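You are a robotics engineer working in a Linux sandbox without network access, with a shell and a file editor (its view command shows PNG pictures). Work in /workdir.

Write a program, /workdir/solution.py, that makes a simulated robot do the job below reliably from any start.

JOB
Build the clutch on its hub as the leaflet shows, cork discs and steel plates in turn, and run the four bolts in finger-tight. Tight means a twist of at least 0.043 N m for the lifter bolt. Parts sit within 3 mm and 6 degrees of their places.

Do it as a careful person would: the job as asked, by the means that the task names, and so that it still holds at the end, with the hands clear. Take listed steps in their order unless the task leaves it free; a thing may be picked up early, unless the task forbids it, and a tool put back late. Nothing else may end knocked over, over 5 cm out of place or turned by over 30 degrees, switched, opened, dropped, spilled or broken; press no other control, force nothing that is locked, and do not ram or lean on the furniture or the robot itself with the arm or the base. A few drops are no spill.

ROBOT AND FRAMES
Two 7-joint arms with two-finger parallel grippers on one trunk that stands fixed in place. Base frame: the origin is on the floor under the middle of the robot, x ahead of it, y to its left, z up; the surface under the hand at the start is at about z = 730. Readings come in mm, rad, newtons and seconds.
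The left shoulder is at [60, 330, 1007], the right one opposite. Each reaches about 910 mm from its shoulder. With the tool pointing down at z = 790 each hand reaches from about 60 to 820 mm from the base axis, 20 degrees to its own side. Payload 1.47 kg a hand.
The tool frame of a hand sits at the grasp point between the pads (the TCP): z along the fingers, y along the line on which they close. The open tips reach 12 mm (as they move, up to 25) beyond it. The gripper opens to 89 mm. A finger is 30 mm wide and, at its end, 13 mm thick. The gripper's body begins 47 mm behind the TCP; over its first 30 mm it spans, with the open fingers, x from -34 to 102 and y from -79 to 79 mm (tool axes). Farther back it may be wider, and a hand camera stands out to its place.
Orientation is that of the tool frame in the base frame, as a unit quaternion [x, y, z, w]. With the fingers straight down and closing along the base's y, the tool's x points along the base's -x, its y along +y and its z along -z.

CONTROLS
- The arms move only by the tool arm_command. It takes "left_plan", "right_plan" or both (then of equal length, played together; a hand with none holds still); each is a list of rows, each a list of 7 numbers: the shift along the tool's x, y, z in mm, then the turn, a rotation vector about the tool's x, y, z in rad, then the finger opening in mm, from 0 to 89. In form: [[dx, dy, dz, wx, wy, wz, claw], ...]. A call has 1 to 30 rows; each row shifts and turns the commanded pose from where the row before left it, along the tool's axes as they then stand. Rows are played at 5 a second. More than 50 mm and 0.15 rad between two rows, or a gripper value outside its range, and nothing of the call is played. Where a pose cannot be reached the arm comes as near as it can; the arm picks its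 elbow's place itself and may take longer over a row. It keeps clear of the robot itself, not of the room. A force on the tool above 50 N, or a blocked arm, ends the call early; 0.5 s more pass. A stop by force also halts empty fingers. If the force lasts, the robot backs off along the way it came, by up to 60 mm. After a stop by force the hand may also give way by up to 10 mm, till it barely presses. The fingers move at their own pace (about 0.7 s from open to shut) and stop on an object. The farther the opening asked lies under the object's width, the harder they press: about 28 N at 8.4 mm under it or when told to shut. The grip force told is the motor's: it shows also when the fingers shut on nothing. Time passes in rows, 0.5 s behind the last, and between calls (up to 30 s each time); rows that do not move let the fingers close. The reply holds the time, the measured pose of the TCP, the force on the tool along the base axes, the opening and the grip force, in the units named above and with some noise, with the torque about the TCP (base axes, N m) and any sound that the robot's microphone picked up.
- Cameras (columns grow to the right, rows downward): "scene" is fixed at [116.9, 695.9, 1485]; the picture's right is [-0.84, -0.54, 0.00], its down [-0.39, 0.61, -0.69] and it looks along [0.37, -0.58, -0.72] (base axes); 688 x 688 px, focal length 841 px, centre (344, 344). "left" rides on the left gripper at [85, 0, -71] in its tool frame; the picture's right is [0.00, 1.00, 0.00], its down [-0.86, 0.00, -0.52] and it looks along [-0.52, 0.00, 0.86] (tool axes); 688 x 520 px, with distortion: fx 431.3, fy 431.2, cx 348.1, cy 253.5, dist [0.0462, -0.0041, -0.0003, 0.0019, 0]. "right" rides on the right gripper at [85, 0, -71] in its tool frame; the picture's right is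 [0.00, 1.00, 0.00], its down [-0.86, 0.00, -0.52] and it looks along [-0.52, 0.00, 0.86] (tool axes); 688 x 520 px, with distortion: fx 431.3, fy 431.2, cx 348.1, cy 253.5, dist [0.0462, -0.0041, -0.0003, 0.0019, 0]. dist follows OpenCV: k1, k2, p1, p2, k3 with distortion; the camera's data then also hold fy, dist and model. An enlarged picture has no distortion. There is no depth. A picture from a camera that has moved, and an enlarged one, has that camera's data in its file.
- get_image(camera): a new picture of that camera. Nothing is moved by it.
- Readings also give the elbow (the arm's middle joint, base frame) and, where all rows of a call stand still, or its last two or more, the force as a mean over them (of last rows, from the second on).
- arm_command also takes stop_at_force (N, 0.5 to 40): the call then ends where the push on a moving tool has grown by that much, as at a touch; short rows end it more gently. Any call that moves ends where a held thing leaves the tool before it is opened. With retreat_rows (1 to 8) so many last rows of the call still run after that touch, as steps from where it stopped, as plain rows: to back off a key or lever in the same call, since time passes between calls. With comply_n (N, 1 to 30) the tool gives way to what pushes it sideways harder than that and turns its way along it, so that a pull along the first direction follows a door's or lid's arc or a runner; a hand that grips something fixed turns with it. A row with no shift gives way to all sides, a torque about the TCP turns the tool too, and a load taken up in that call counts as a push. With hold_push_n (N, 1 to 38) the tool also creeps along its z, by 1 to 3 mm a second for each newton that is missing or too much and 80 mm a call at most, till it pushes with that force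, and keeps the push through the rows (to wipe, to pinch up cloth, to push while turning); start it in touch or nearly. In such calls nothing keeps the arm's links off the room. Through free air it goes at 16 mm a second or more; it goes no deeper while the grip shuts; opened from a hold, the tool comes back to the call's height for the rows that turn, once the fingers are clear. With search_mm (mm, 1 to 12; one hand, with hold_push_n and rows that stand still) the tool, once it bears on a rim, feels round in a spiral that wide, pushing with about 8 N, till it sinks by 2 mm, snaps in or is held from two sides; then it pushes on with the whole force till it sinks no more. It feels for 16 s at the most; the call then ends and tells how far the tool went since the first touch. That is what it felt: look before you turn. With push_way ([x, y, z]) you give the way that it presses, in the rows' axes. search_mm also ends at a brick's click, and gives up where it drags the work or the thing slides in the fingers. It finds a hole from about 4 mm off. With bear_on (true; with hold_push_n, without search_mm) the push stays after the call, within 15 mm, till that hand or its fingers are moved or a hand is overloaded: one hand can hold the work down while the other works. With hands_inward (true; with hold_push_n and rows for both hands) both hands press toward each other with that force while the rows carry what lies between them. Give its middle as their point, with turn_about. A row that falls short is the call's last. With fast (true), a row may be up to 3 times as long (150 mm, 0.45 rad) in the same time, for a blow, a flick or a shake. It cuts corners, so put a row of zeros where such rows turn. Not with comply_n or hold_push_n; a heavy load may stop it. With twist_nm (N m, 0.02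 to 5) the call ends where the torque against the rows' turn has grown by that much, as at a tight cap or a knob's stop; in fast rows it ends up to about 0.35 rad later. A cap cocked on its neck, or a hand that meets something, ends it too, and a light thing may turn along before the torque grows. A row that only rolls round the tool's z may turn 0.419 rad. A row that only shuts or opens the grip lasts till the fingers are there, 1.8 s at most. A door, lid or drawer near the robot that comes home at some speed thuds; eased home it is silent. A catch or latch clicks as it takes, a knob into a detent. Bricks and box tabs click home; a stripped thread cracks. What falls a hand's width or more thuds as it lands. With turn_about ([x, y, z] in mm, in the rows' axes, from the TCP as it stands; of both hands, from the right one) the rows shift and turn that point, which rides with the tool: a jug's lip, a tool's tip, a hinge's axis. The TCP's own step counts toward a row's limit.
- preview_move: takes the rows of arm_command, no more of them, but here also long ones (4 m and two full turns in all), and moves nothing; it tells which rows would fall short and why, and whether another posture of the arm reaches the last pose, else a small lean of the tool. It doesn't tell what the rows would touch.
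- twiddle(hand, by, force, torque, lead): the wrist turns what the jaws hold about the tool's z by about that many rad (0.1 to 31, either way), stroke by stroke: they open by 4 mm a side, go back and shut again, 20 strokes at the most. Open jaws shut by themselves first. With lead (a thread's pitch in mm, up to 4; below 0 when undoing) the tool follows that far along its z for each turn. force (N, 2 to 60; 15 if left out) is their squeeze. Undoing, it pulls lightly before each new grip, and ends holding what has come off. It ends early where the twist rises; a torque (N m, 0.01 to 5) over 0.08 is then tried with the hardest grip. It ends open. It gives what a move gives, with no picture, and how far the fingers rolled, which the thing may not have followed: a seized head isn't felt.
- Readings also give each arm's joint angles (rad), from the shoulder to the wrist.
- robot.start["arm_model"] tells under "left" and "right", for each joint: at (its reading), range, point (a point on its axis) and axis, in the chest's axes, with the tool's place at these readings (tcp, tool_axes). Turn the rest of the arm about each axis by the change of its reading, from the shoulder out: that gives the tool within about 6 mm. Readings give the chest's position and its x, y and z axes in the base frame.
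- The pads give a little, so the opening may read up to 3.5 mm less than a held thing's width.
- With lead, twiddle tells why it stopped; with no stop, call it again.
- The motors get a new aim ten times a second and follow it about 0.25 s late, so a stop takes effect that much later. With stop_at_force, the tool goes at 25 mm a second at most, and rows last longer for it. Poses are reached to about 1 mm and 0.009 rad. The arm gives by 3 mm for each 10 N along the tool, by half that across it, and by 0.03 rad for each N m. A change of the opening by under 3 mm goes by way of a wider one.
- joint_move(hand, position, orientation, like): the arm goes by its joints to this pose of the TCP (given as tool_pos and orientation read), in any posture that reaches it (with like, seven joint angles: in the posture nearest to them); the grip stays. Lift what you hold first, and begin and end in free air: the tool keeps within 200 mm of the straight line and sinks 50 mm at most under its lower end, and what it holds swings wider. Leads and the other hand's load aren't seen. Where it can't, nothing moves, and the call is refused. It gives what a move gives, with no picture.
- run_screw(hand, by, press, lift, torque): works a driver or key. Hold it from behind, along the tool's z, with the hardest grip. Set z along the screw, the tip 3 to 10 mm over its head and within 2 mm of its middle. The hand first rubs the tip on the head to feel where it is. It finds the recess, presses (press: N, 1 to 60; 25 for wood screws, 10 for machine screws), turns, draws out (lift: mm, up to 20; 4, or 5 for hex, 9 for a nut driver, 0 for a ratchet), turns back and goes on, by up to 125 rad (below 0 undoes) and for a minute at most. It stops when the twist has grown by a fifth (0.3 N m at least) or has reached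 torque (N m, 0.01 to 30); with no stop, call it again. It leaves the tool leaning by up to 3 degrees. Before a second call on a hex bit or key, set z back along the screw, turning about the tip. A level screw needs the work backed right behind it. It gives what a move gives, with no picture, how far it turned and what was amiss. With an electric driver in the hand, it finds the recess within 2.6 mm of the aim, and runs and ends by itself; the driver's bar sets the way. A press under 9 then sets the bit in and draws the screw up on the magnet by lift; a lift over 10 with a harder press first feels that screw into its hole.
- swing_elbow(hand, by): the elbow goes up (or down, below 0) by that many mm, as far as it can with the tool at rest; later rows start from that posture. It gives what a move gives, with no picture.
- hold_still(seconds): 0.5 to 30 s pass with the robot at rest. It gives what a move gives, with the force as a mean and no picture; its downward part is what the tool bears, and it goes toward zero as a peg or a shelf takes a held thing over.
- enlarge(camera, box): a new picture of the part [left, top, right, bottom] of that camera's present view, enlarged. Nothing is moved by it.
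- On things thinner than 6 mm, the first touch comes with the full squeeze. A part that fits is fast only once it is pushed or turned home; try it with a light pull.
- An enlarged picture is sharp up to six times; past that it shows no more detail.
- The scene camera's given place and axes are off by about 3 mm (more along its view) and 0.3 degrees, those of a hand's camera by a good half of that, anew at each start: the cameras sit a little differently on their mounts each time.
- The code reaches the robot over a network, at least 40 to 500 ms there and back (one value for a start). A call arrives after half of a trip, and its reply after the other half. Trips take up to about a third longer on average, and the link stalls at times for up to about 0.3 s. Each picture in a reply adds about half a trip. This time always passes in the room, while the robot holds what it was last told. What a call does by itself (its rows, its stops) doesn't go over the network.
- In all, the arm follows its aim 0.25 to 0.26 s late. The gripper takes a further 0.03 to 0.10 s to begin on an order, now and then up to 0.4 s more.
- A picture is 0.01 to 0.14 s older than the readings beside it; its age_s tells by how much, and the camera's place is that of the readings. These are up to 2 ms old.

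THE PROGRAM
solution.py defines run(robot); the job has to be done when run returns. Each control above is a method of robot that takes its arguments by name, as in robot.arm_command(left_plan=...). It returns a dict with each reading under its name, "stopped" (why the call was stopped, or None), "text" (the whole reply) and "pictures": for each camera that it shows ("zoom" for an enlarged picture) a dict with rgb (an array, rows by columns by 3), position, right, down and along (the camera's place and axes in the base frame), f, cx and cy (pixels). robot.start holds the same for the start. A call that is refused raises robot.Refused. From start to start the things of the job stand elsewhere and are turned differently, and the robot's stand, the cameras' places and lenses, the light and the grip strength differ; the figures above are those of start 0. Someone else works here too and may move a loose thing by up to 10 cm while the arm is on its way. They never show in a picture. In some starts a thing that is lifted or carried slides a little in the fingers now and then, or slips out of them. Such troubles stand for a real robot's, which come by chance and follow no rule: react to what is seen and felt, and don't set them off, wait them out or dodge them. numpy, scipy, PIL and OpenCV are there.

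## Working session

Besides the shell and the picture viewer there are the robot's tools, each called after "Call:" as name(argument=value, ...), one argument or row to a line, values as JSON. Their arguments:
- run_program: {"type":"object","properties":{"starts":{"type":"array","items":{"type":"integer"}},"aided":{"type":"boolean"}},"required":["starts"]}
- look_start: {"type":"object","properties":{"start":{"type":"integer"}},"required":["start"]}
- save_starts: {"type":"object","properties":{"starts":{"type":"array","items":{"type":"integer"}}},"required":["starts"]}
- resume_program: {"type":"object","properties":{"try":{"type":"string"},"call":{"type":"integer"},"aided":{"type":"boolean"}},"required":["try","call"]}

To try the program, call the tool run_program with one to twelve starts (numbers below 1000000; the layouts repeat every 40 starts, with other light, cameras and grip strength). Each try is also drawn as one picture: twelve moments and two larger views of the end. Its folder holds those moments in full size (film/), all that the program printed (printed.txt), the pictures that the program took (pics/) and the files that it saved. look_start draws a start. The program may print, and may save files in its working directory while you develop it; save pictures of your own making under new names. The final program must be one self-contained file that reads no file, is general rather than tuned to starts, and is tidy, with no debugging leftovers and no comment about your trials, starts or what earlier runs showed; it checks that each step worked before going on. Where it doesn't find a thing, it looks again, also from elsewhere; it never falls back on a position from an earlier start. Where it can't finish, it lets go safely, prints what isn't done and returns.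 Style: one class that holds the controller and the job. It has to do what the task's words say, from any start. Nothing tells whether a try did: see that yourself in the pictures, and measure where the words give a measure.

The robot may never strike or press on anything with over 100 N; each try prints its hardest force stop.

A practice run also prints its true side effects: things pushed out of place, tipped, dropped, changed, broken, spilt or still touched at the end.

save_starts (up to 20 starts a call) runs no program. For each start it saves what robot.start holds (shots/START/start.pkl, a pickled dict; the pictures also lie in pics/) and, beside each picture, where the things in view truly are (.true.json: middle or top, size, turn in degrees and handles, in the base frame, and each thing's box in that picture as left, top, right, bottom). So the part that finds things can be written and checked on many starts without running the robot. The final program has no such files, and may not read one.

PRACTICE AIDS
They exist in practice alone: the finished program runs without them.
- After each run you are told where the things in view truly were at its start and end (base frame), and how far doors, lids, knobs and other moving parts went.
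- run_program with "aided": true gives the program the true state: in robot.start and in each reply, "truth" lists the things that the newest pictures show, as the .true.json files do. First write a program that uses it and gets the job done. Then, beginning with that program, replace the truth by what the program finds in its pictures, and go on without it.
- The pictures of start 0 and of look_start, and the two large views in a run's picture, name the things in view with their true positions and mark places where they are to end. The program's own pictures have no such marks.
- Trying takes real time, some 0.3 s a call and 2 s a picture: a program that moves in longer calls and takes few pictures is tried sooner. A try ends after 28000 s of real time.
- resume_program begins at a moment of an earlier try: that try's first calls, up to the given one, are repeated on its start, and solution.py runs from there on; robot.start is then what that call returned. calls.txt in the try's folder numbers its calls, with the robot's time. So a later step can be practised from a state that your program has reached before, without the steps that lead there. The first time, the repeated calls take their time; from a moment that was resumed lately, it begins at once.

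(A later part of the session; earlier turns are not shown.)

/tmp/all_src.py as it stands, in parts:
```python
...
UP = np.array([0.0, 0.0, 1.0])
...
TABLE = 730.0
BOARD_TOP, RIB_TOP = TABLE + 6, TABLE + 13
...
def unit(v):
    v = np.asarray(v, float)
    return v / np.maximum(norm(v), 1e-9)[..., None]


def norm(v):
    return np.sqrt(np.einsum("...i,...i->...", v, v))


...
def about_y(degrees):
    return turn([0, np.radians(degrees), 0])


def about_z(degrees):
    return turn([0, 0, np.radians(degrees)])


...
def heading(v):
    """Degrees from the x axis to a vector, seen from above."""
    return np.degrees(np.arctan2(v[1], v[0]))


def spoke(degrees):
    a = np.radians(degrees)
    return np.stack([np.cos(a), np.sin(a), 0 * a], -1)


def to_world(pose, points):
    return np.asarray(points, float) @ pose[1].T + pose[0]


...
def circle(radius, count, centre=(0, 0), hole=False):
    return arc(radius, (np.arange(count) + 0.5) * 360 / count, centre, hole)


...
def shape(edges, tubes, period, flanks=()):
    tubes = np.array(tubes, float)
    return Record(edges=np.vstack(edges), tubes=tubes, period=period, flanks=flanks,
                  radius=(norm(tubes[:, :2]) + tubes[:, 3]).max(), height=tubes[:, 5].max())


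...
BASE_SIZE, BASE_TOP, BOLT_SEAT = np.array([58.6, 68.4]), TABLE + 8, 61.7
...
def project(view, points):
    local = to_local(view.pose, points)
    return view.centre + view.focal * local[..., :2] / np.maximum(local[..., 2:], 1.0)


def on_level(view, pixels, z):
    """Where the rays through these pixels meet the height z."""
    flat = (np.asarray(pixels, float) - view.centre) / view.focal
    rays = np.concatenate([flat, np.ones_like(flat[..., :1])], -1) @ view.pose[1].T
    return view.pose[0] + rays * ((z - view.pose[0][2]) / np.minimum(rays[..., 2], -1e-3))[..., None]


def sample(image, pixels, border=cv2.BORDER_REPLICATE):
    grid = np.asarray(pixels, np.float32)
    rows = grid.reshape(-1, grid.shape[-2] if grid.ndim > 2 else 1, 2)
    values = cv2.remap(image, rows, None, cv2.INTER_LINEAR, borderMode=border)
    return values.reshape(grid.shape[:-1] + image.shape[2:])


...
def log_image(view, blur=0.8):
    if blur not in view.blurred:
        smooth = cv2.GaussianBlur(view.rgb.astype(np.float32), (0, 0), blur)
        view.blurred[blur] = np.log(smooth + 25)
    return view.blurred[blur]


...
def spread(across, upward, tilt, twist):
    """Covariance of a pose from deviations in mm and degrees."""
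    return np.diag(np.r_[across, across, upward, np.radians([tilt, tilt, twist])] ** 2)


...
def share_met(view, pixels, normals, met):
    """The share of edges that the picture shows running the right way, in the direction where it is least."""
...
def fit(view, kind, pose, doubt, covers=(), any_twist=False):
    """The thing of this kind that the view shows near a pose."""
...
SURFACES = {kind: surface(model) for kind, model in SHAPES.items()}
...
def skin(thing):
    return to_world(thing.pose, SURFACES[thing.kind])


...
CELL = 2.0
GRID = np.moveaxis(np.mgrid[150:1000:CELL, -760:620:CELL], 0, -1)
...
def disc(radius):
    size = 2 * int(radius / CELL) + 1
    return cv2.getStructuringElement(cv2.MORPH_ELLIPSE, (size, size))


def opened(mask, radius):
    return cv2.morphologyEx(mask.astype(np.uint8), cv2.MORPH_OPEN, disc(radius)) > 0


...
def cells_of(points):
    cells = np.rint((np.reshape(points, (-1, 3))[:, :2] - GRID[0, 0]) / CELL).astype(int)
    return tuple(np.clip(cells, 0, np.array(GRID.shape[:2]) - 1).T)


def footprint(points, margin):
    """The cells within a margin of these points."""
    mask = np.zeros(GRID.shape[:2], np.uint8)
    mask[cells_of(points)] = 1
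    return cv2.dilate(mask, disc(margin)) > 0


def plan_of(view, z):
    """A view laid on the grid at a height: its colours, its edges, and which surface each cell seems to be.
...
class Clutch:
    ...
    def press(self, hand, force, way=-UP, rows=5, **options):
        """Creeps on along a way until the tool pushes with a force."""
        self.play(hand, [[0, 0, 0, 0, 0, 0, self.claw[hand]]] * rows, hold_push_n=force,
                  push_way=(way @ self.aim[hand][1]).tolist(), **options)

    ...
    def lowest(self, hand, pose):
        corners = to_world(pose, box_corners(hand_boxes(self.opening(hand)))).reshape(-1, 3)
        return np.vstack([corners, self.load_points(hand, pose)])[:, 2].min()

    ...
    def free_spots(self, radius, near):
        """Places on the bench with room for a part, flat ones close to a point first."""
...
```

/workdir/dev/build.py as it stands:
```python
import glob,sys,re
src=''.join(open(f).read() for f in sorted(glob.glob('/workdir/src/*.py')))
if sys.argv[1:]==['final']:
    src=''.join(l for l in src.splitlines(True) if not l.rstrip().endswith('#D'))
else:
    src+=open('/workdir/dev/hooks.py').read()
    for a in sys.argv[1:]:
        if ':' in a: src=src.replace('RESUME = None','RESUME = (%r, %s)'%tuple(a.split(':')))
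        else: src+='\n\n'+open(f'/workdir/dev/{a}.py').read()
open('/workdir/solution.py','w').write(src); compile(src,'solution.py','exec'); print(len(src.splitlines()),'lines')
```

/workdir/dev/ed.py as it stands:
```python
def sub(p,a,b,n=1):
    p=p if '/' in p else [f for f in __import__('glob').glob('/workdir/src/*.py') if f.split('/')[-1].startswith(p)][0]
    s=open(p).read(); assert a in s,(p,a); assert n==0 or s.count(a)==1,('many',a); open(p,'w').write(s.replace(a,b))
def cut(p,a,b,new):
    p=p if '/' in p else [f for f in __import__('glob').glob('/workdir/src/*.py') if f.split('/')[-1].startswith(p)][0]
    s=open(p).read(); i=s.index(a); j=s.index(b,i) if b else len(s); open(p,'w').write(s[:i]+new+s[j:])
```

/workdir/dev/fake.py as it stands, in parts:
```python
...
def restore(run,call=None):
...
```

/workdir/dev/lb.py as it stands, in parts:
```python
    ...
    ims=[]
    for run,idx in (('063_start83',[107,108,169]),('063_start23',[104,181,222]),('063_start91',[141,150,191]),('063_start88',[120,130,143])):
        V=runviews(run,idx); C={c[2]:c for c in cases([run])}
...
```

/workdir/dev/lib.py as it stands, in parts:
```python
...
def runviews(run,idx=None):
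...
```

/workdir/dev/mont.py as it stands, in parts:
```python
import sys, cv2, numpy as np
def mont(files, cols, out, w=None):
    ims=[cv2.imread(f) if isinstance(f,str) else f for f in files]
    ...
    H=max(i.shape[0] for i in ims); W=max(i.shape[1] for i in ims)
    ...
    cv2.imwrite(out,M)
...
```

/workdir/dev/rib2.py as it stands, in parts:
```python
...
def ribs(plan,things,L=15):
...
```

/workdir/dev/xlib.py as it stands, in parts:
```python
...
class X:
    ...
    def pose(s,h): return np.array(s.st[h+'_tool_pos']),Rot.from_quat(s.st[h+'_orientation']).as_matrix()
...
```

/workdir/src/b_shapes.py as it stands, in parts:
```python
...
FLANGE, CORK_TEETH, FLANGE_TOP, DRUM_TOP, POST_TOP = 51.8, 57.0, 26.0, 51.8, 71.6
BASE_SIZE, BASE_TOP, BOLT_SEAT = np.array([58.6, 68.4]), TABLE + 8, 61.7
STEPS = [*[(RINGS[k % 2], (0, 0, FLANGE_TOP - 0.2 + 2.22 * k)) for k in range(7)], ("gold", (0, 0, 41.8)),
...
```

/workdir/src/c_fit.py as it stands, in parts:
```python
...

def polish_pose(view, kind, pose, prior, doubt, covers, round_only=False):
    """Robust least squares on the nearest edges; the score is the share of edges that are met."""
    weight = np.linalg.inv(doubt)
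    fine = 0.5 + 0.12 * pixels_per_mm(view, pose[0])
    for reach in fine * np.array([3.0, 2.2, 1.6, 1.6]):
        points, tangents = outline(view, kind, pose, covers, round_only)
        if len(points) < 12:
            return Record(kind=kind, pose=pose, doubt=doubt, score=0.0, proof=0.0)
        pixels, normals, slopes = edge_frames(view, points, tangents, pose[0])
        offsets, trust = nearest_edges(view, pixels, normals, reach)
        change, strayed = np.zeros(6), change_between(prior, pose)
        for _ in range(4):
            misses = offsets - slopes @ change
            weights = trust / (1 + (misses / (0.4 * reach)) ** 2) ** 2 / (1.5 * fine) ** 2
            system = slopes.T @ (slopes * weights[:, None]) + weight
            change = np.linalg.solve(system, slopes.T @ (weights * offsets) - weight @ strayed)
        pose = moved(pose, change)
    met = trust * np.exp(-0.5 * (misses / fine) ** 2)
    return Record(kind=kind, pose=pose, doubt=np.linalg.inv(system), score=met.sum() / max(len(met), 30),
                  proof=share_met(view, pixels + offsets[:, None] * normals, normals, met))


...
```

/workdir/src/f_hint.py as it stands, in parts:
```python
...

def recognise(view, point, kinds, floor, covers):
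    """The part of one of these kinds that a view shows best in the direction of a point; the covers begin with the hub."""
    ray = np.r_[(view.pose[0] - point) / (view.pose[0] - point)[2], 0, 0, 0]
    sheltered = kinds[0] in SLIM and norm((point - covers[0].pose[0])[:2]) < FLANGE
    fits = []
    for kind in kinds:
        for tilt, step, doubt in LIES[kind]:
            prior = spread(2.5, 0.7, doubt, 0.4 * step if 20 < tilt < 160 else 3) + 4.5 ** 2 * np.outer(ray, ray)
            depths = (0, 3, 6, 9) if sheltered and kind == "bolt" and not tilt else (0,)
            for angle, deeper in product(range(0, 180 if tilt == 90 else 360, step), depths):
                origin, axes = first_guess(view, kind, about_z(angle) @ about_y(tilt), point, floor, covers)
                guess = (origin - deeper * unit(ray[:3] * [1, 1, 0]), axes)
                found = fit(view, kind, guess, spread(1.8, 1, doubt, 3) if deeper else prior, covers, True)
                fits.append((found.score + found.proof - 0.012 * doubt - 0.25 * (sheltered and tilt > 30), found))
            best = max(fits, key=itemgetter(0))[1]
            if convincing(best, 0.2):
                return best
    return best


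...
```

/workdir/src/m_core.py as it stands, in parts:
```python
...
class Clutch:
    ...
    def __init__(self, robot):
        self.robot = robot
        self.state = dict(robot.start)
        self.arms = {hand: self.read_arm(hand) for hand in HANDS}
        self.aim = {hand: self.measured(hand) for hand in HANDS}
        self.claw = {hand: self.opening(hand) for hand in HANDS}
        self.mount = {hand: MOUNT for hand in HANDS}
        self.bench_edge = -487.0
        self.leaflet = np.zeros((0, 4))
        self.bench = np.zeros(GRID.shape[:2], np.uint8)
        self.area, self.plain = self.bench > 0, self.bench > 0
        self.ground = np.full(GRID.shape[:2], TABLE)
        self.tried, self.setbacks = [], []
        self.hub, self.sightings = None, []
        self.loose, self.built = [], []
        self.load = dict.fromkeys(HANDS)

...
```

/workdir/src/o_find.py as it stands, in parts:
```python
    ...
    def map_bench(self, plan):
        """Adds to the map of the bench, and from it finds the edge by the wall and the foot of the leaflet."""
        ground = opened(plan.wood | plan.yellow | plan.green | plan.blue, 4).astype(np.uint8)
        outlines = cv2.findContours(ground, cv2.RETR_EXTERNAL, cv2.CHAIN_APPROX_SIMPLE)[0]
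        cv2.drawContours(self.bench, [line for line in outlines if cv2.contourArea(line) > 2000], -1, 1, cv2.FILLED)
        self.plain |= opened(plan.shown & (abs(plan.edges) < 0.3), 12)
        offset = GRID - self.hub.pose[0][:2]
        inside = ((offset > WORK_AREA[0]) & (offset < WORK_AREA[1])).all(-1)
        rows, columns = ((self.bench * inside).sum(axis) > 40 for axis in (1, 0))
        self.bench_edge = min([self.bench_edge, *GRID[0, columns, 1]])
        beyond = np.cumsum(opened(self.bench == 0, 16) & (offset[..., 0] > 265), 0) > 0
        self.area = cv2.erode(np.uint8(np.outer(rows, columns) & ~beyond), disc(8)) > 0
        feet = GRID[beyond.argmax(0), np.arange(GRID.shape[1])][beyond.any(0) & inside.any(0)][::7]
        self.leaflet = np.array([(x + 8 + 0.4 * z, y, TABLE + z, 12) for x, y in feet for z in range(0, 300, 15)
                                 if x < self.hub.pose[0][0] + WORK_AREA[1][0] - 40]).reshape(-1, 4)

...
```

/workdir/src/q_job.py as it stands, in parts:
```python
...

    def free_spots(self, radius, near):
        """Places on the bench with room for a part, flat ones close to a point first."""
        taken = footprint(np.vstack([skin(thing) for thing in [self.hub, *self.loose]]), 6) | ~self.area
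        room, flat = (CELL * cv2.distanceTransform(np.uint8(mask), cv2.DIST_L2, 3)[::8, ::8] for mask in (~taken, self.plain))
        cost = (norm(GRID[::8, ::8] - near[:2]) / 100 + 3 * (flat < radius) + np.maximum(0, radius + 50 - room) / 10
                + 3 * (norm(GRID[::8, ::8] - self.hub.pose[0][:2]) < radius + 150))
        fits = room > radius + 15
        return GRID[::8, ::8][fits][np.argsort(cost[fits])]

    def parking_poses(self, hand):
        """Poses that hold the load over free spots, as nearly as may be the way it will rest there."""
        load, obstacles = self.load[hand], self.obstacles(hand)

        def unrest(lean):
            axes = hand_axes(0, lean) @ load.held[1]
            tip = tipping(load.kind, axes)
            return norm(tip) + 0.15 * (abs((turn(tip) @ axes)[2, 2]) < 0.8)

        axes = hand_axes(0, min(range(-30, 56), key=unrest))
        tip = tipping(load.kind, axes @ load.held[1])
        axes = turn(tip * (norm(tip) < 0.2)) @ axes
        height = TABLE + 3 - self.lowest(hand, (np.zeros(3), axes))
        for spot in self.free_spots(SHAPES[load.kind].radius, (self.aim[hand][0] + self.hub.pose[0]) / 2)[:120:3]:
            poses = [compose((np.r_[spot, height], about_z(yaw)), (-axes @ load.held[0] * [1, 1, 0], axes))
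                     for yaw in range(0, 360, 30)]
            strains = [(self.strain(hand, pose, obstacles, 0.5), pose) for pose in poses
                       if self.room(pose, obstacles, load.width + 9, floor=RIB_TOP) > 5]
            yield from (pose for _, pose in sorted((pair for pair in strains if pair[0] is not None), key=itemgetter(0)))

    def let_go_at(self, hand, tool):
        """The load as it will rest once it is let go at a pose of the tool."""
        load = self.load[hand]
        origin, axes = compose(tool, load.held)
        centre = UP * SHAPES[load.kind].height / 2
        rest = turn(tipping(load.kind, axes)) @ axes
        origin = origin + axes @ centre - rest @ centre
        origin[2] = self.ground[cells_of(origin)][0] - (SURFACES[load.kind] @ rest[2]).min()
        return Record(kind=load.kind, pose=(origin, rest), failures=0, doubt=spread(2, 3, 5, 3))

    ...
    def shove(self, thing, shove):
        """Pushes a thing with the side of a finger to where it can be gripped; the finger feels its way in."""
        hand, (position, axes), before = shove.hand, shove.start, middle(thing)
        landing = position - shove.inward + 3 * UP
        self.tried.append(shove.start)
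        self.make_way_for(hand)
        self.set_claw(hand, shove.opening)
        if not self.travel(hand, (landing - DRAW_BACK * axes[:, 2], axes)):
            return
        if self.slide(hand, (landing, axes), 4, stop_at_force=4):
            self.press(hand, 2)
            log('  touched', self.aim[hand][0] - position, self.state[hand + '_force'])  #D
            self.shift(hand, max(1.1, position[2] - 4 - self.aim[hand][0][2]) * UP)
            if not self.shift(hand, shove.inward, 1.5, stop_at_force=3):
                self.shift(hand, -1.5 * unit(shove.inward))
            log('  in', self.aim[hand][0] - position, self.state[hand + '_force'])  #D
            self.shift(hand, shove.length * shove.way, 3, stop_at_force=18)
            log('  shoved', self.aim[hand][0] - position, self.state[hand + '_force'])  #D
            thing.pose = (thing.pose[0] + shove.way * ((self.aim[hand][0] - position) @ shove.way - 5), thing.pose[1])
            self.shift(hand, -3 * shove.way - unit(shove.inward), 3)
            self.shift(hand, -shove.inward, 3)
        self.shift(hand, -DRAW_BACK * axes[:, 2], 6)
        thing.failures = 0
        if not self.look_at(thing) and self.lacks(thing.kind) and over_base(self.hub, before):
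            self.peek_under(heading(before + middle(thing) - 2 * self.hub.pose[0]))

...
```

```bash
cd /workdir/dev; cat lib.py | head -40; timeout 600 python3 -u - <<'EOF'
from ed import *
sub('c_fit','''def polish_pose(view''','''def thread_in(view, centre, axis, length, width):
    """Points of a patch along an axis, and how clearly the ripple of a bolt's thread shows round each."""
    along, across = np.meshgrid(np.arange(-length, length, 0.2), np.arange(-width, width, 0.2))
    patch = centre + along[..., None] * axis + across[..., None] * unit(np.cross(axis, view.pose[0] - centre))
    light = cv2.blur(sample(log_image(view), project(view, patch)).mean(-1), (1, 4))
    ripple = np.tanh((light - cv2.blur(light, (5, 1))) / 0.012)[..., None]
    phases = 2 * np.pi * along[..., None] * np.linspace(0.88, 1.18, 6)
    waves = (cv2.blur(ripple * wave(phases), (41, 1), borderType=cv2.BORDER_CONSTANT) for wave in (np.cos, np.sin))
    return patch, cv2.blur(np.hypot(*waves).max(-1), (9, 17))


def thread_credit(view, pose):
    """What a bolt's fit gains if its thread shows where the shank should be."""
    strength = thread_in(view, to_world(pose, SHANK * UP), pose[1][:, 2], 6, 2)[1]
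    return np.clip(2 * (strength[10, 30] - 0.28), 0, 0.25)


def polish_pose(view''')
sub('c_fit','''    return Record(kind=kind, pose=pose, doubt=np.linalg.inv(system), score=met.sum() / max(len(met), 30),
                  proof=share_met(view, pixels + offsets[:, None] * normals, normals, met))''','''    credit = thread_credit(view, pose) if kind == "bolt" else 0
    return Record(kind=kind, pose=pose, doubt=np.linalg.inv(system), score=credit + met.sum() / max(len(met), 30),
                  proof=credit + share_met(view, pixels + offsets[:, None] * normals, normals, met))''')
sub('b_shapes','BASE_SIZE, BASE_TOP, BOLT_SEAT = np.array([58.6, 68.4]), TABLE + 8, 61.7','BASE_SIZE, BASE_TOP, BOLT_SEAT, SHANK = np.array([58.6, 68.4]), TABLE + 8, 61.7, 6.0')
sub('f_hint','''def recognise(view''','''def bolts_by_thread(view, point, floor, covers):
    """Fits of a lying bolt with its shank where a view shows a thread near a point."""
    patch, strength, way = max(((*thread_in(view, point, way, 19, 12), way) for way in spoke(np.arange(0.0, 180, 10))),
                               key=lambda found: found[1].max())
    pixel = project(view, np.average(patch, (0, 1), np.dstack([np.maximum(strength - 0.7 * strength.max(), 0)] * 3)))
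    for angle, tilt in product((0, 180), (72, 103)) if strength.max() > 0.38 else ():
        axes = about_z(heading(way) + angle) @ about_y(tilt)
        shank = on_level(view, pixel, floor - (SURFACES["bolt"] @ axes[2]).min() + SHANK * axes[2, 2])
        yield fit(view, "bolt", (shank - SHANK * axes[:, 2], axes), spread(1.2, 2, 4, 6), covers, True)


def recognise(view''')
sub('f_hint','''    fits = []
    for kind in kinds:''','''    threaded = bolts_by_thread(view, point, floor, covers) if kinds == ("bolt",) else ()
    fits = [(found.score + found.proof - 0.07 - 0.25 * sheltered, found) for found in threaded]
    for kind in kinds:''')
EOF
python3 build.py; timeout 300 python3 -u lb.py
```

```text
import glob,pickle,sys,os,time,json
sys.path.insert(0,'/workdir/dev')
from mont import mont
_src=''.join(open(_f).read() for _f in sorted(glob.glob('/workdir/src/*.py'))); open('/tmp/all_src.py','w').write(_src); exec(compile(_src,'/tmp/all_src.py','exec'),globals())
np.set_printoptions(precision=2,suppress=True,linewidth=200)
def oldviews(run,tag):
    L=pickle.load(open(f'/workdir/runs/{run}/log.pkl','rb'))
    return [make_view(l['pics']['zoom']) for l in L if l['name']=='enlarge' and l['tag']==tag]
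def draw(view,things,im=None,sc=1,col=(0,255,0),covers=()):
    im=cv2.resize(view.rgb[...,::-1].copy(),None,fx=sc,fy=sc,interpolation=cv2.INTER_CUBIC) if im is None else im
    for t in things:
        P,T=outline(view,t.kind,t.pose,covers)
        for u in (project(view,P)+.5)*sc-.5: cv2.circle(im,(int(u[0]*16),int(u[1]*16)),14,col,-1,cv2.LINE_AA,4)
    return im
def desc(t): return '%s %s tilt %.1f yaw %.1f sc %.2f'%(t.kind,t.pose[0],degrees_between(t.pose[1][:,2],UP),heading(t.pose[1][:,0]),getattr(t,'score',0))
def pklviews(run,tag=None):
    out=[]
    for c in pickle.load(open(f'/workdir/runs/{run}/views.pkl','rb')):
        if tag is None or c['tag']==tag:
            c['rgb']=cv2.imdecode(c['png'],1)[...,::-1]; v=make_view(c); v.raw=c; out.append(v)
    return out
def runviews(run,idx=None):
    out={}; f=open(glob.glob(f'/workdir/runs/{run}*/views.pk')[0] if not os.path.exists(f'/workdir/runs/{run}') else f'/workdir/runs/{run}/views.pk','rb')
    while 1:
        try: d=pickle.load(f)
        except EOFError: break
        if idx is not None and d['n'][1] not in idx: continue
        rgb=np.ascontiguousarray(cv2.imdecode(d.pop('png'),1)[...,::-1]); v=Record(rgb=rgb,blurred={},free=np.ones(rgb.shape[:2],np.uint8),**d)
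        for block in hand_boxes(min(v.opening,89))[:6]:
            c=project(v,to_world(v.tool,box_corners(block+[[-.5],[.5]]))); cv2.fillConvexPoly(v.free,cv2.convexHull(np.rint(c).astype(np.int32)),0)
        out[d['n'][1]]=v
    return out
def show(run,idx,cols=4,w=480,out='/workdir/view/a.png'):
    V=runviews(run,idx); ims=[]
    for i,v in V.items():
        im=v.rgb[...,::-1].copy(); cv2.putText(im,'%d (%d)'%(i,v.n[0]),(8,30),0,1,(0,255,255),2); ims.append(im)
    mont(ims,cols,out,w)
def log(*a): print(*a)
def wall(): return 0
2182 lines
```

View /workdir/view/a.png

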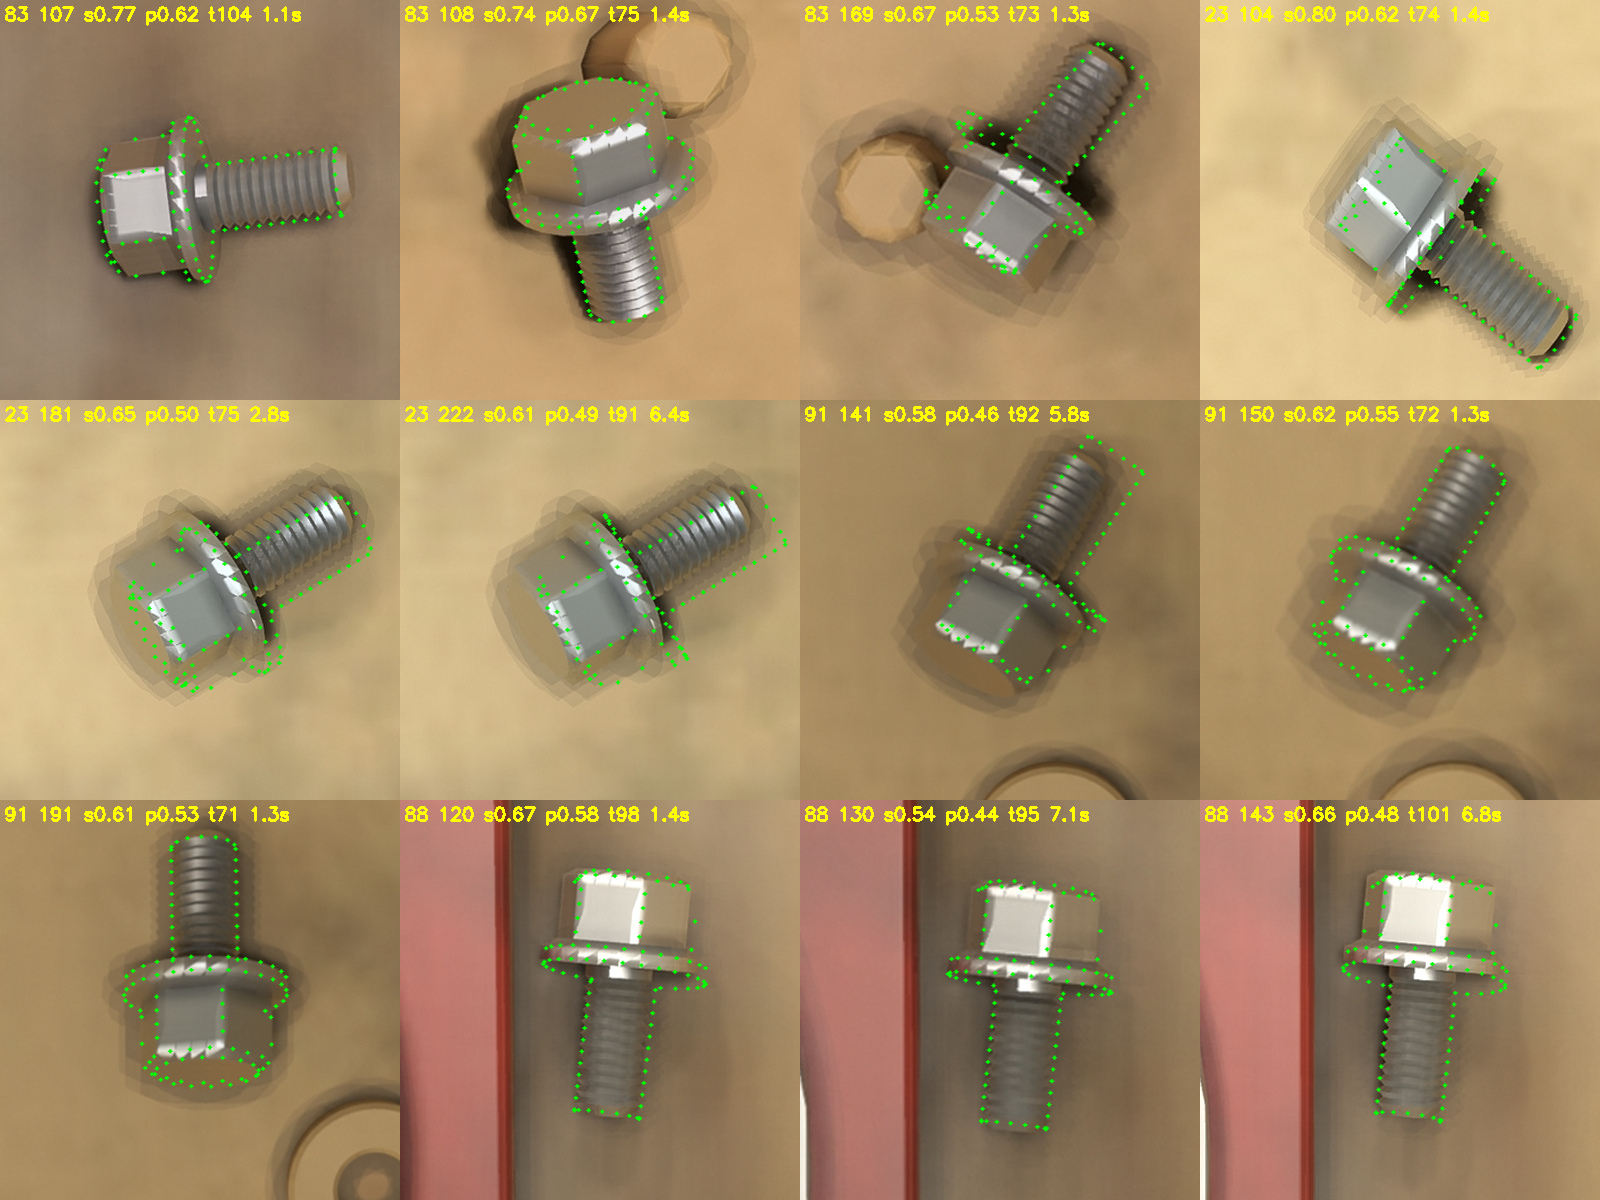

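```bash
cd /workdir/dev; timeout 600 python3 -u - <<'EOF'
from ed import *
sub('q_job','self.press(hand, 2)','self.press(hand, 4, rows=8)')
sub('q_job','max(1.1, position[2]','max(1.6, position[2]')
sub('q_job','origin[2] = self.ground[cells_of(origin)][0] - (SURFACES','origin[2] = min(self.lowest(hand, tool), RIB_TOP) - (SURFACES')
from fake import *
ims=[]
for run in ('063_start83','063_start91','063_start23'):
    c=restore(run,120)
    V=runviews(run,range(1,100))
    acc=np.zeros(GRID.shape[:2]+(3,),np.uint8); E=np.full(GRID.shape[:2],np.inf)
    for i,v in V.items():
        if abs(v.focal-431)<30 and v.pose[1][2,2]<-0.75:
            p=plan_of(v,TABLE); px=project(v,np.dstack([GRID,np.full(GRID.shape[:2],TABLE)]))
            acc[p.shown]=sample(np.ascontiguousarray(v.rgb[...,::-1]),px)[p.shown]
            E[p.shown]=abs(p.edges)[p.shown]
    a=acc.copy(); a[~c.plain]//=2
    b=acc.copy(); b[E>0.1]=(0,0,255)
    ims+=[x[::-1,::-1][60:400].copy() for x in (a,b)]
mont(ims,2,'/workdir/view/a.png',900)
EOF
```

```text
(no output)
```

View /workdir/view/a.png

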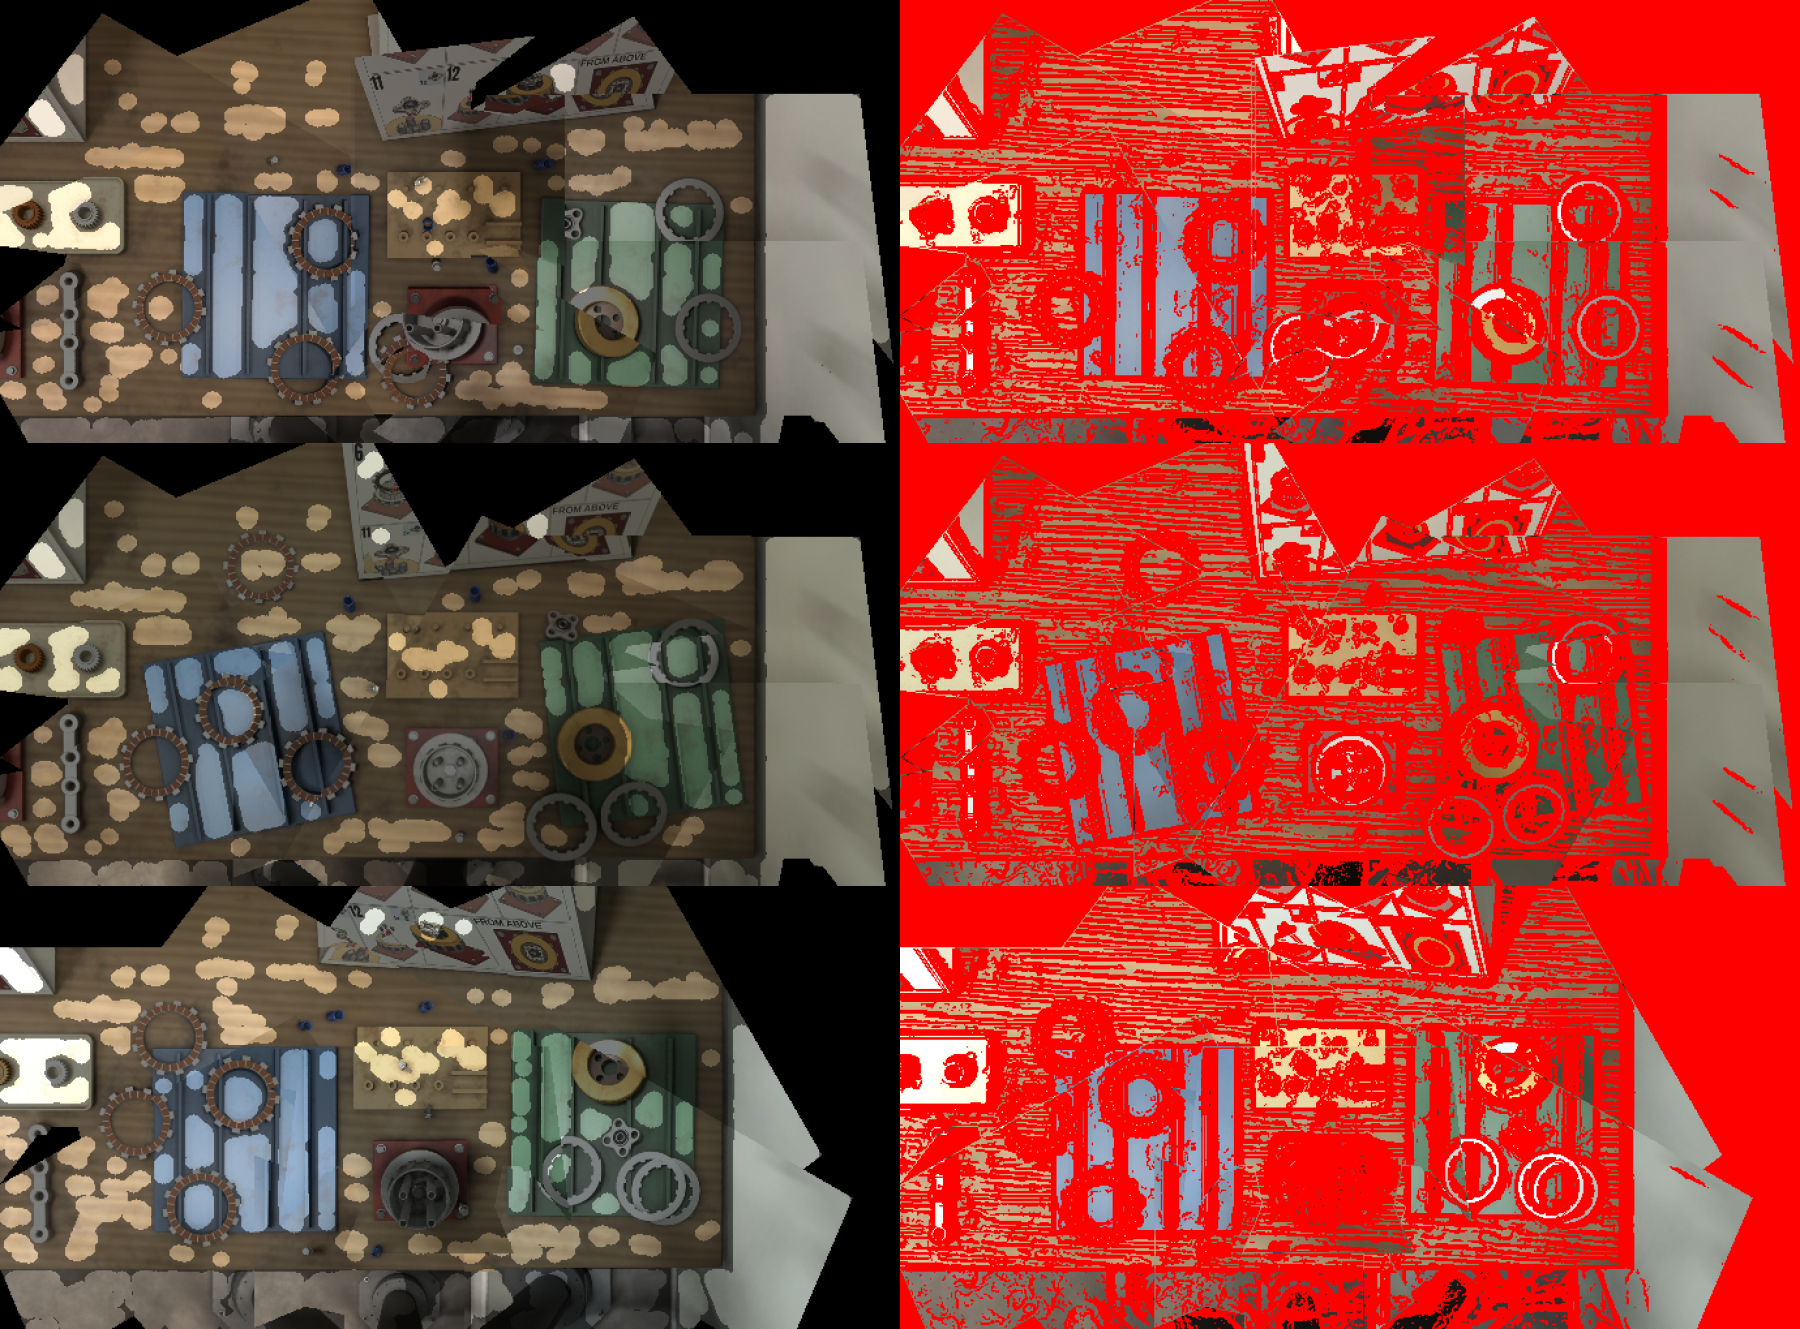

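```bash
cd /workdir/dev; timeout 600 python3 -u - <<'EOF'
from fake import *
ims=[]
for run in sorted(os.path.basename(p) for p in glob.glob('/workdir/runs/063_start*') if os.path.isdir(p)):
    c=restore(run,120)
    V=runviews(run,range(1,70)); off=GRID-c.hub.pose[0][:2]
    yb=(off[...,0]>125)&(off[...,0]<205)&(abs(off[...,1])<70)
    out=[]
    for i,v in V.items():
        if abs(v.focal-431)<30 and v.pose[1][2,2]<-0.75:
            p=plan_of(v,TABLE)
            if (p.shown&yb).sum()>1500:
                out.append('%s y%.2f'%(np.median(p.tint[p.shown&yb],0),p.yellow[p.shown&yb].mean()))
    print(run,out[:5])
    g=np.dstack([np.uint8((c.ground-730)*18)]*3); g[...,2]|=np.uint8(~c.area)*80
    ims.append(g[::-1,::-1][60:400].copy())
mont(ims,3,'/workdir/view/a.png',600)
EOF
```

```text
063_start20 ['[ 0.19 -0.31] y0.00', '[ 0.18 -0.3 ] y0.01', '[ 0.19 -0.36] y0.03', '[ 0.19 -0.34] y0.01']
063_start23 ['[ 0.18 -0.32] y0.01', '[ 0.19 -0.34] y0.03', '[ 0.2  -0.32] y0.02', '[ 0.18 -0.3 ] y0.02', '[ 0.18 -0.33] y0.02']
063_start71 ['[ 0.18 -0.33] y0.02', '[ 0.19 -0.34] y0.03', '[ 0.22 -0.35] y0.07', '[ 0.17 -0.35] y0.02', '[ 0.19 -0.34] y0.02']
063_start81 ['[ 0.17 -0.35] y0.04', '[ 0.14 -0.32] y0.02', '[ 0.1  -0.29] y0.02', '[ 0.15 -0.32] y0.01']
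063_start83 ['[ 0.2  -0.32] y0.00', '[ 0.2  -0.32] y0.01', '[ 0.21 -0.36] y0.03', '[ 0.17 -0.34] y0.02']
063_start86 ['[ 0.22 -0.38] y0.05', '[ 0.2  -0.33] y0.02', '[ 0.2  -0.33] y0.03', '[ 0.21 -0.34] y0.02']
063_start87 ['[ 0.2  -0.36] y0.03', '[ 0.2  -0.36] y0.04', '[ 0.2  -0.33] y0.02', '[ 0.18 -0.3 ] y0.02', '[ 0.2  -0.35] y0.02']
063_start88 ['[ 0.2  -0.33] y0.00', '[ 0.18 -0.36] y0.04', '[ 0.2  -0.32] y0.02', '[ 0.2  -0.32] y0.02', '[ 0.2  -0.37] y0.03']
063_start89 ['[ 0.2  -0.35] y0.02', '[ 0.21 -0.37] y0.04', '[ 0.2  -0.33] y0.02', '[ 0.19 -0.32] y0.02', '[ 0.21 -0.35] y0.02']
063_start90 ['[ 0.19 -0.31] y0.00', '[ 0.18 -0.3 ] y0.01', '[ 0.18 -0.35] y0.02', '[ 0.19 -0.33] y0.02']
063_start91 ['[ 0.2  -0.33] y0.00', '[ 0.2  -0.32] y0.01', '[ 0.21 -0.37] y0.03', '[ 0.21 -0.34] y0.02']
063_start98 ['[ 0.19 -0.32] y0.01', '[ 0.18 -0.3 ] y0.01', '[ 0.19 -0.36] y0.02', '[ 0.19 -0.34] y0.02']
```

View /workdir/view/a.png

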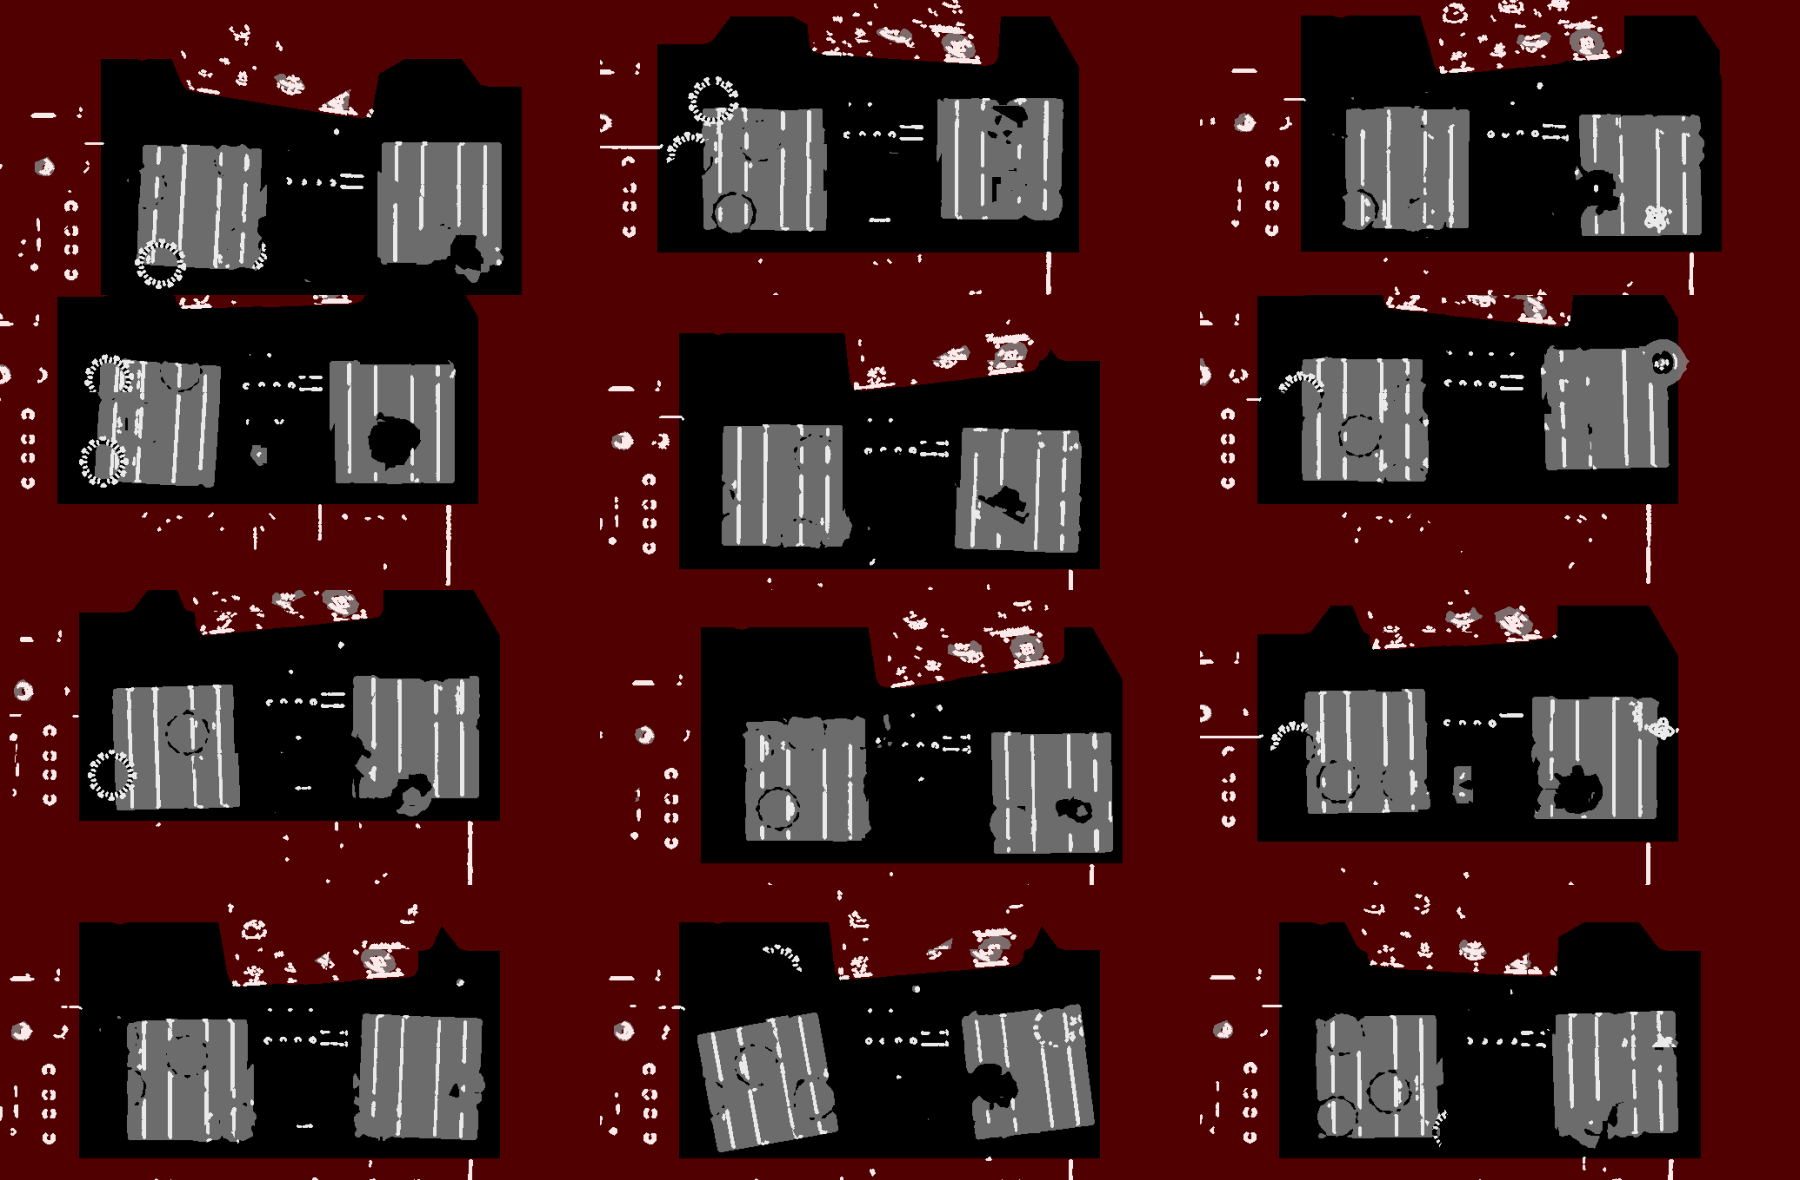

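```bash
cd /workdir/dev; timeout 600 python3 -u - <<'EOF'
from ed import *
cut('q_job','    def free_spots','    def parking_poses','''    def free_spots(self, radius, near):
        """Places with room for a part, best first: small parts stand best on the flat, and rims are best gripped on ribs."""
        free = self.area & ~footprint(np.vstack([skin(thing) for thing in [self.hub, *self.loose]]), 6)
        even = cv2.morphologyEx(np.float32(self.ground), cv2.MORPH_GRADIENT, disc(CELL)) == 0
        room, flat = (CELL * cv2.distanceTransform(np.uint8(mask), cv2.DIST_L2, 3) for mask in (free, even))
        cost = (norm(GRID - near[:2]) / 100 + 3 * (norm(GRID - self.hub.pose[0][:2]) < radius + 150)
                + np.maximum(0, radius + 50 - room) / 10
                + (np.maximum(0, 45 - flat) / 8 if radius < 40 else 3 * (self.ground == TABLE)))
        fits = room[::8, ::8] > radius + 15
        return GRID[::8, ::8][fits][np.argsort(cost[::8, ::8][fits])]

''')
sub('m_core','self.area, self.plain = self.bench > 0, self.bench > 0','self.area = self.bench > 0')
sub('o_find','''        self.plain |= opened(plan.shown & (abs(plan.edges) < 0.3), 12)
''','')
from fake import *
ims=[]
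for run in sorted(os.path.basename(p) for p in glob.glob('/workdir/runs/063_start*') if os.path.isdir(p)):
    c=restore(run,120)
    g=np.dstack([np.uint8((c.ground-730)*18)]*3); g[...,2]|=np.uint8(~c.area)*80
    for t in c.loose+[c.hub]: g[cells_of(skin(t))]=(255,100,0)
    for r,col in ((8,(0,255,0)),(57,(0,255,255))):
        S=c.free_spots(r,c.hub.pose[0]+[20,30,0])[:120:3]
        for k,s in enumerate(S):
            i,j=cells_of(np.r_[s,0]); cv2.circle(g,(int(j[0]),int(i[0])),4 if k<4 else 2,col,-1)
    ims.append(g[::-1,::-1][60:400].copy())
mont(ims,3,'/workdir/view/a.png',600)
EOF
```

```text
(no output)
```

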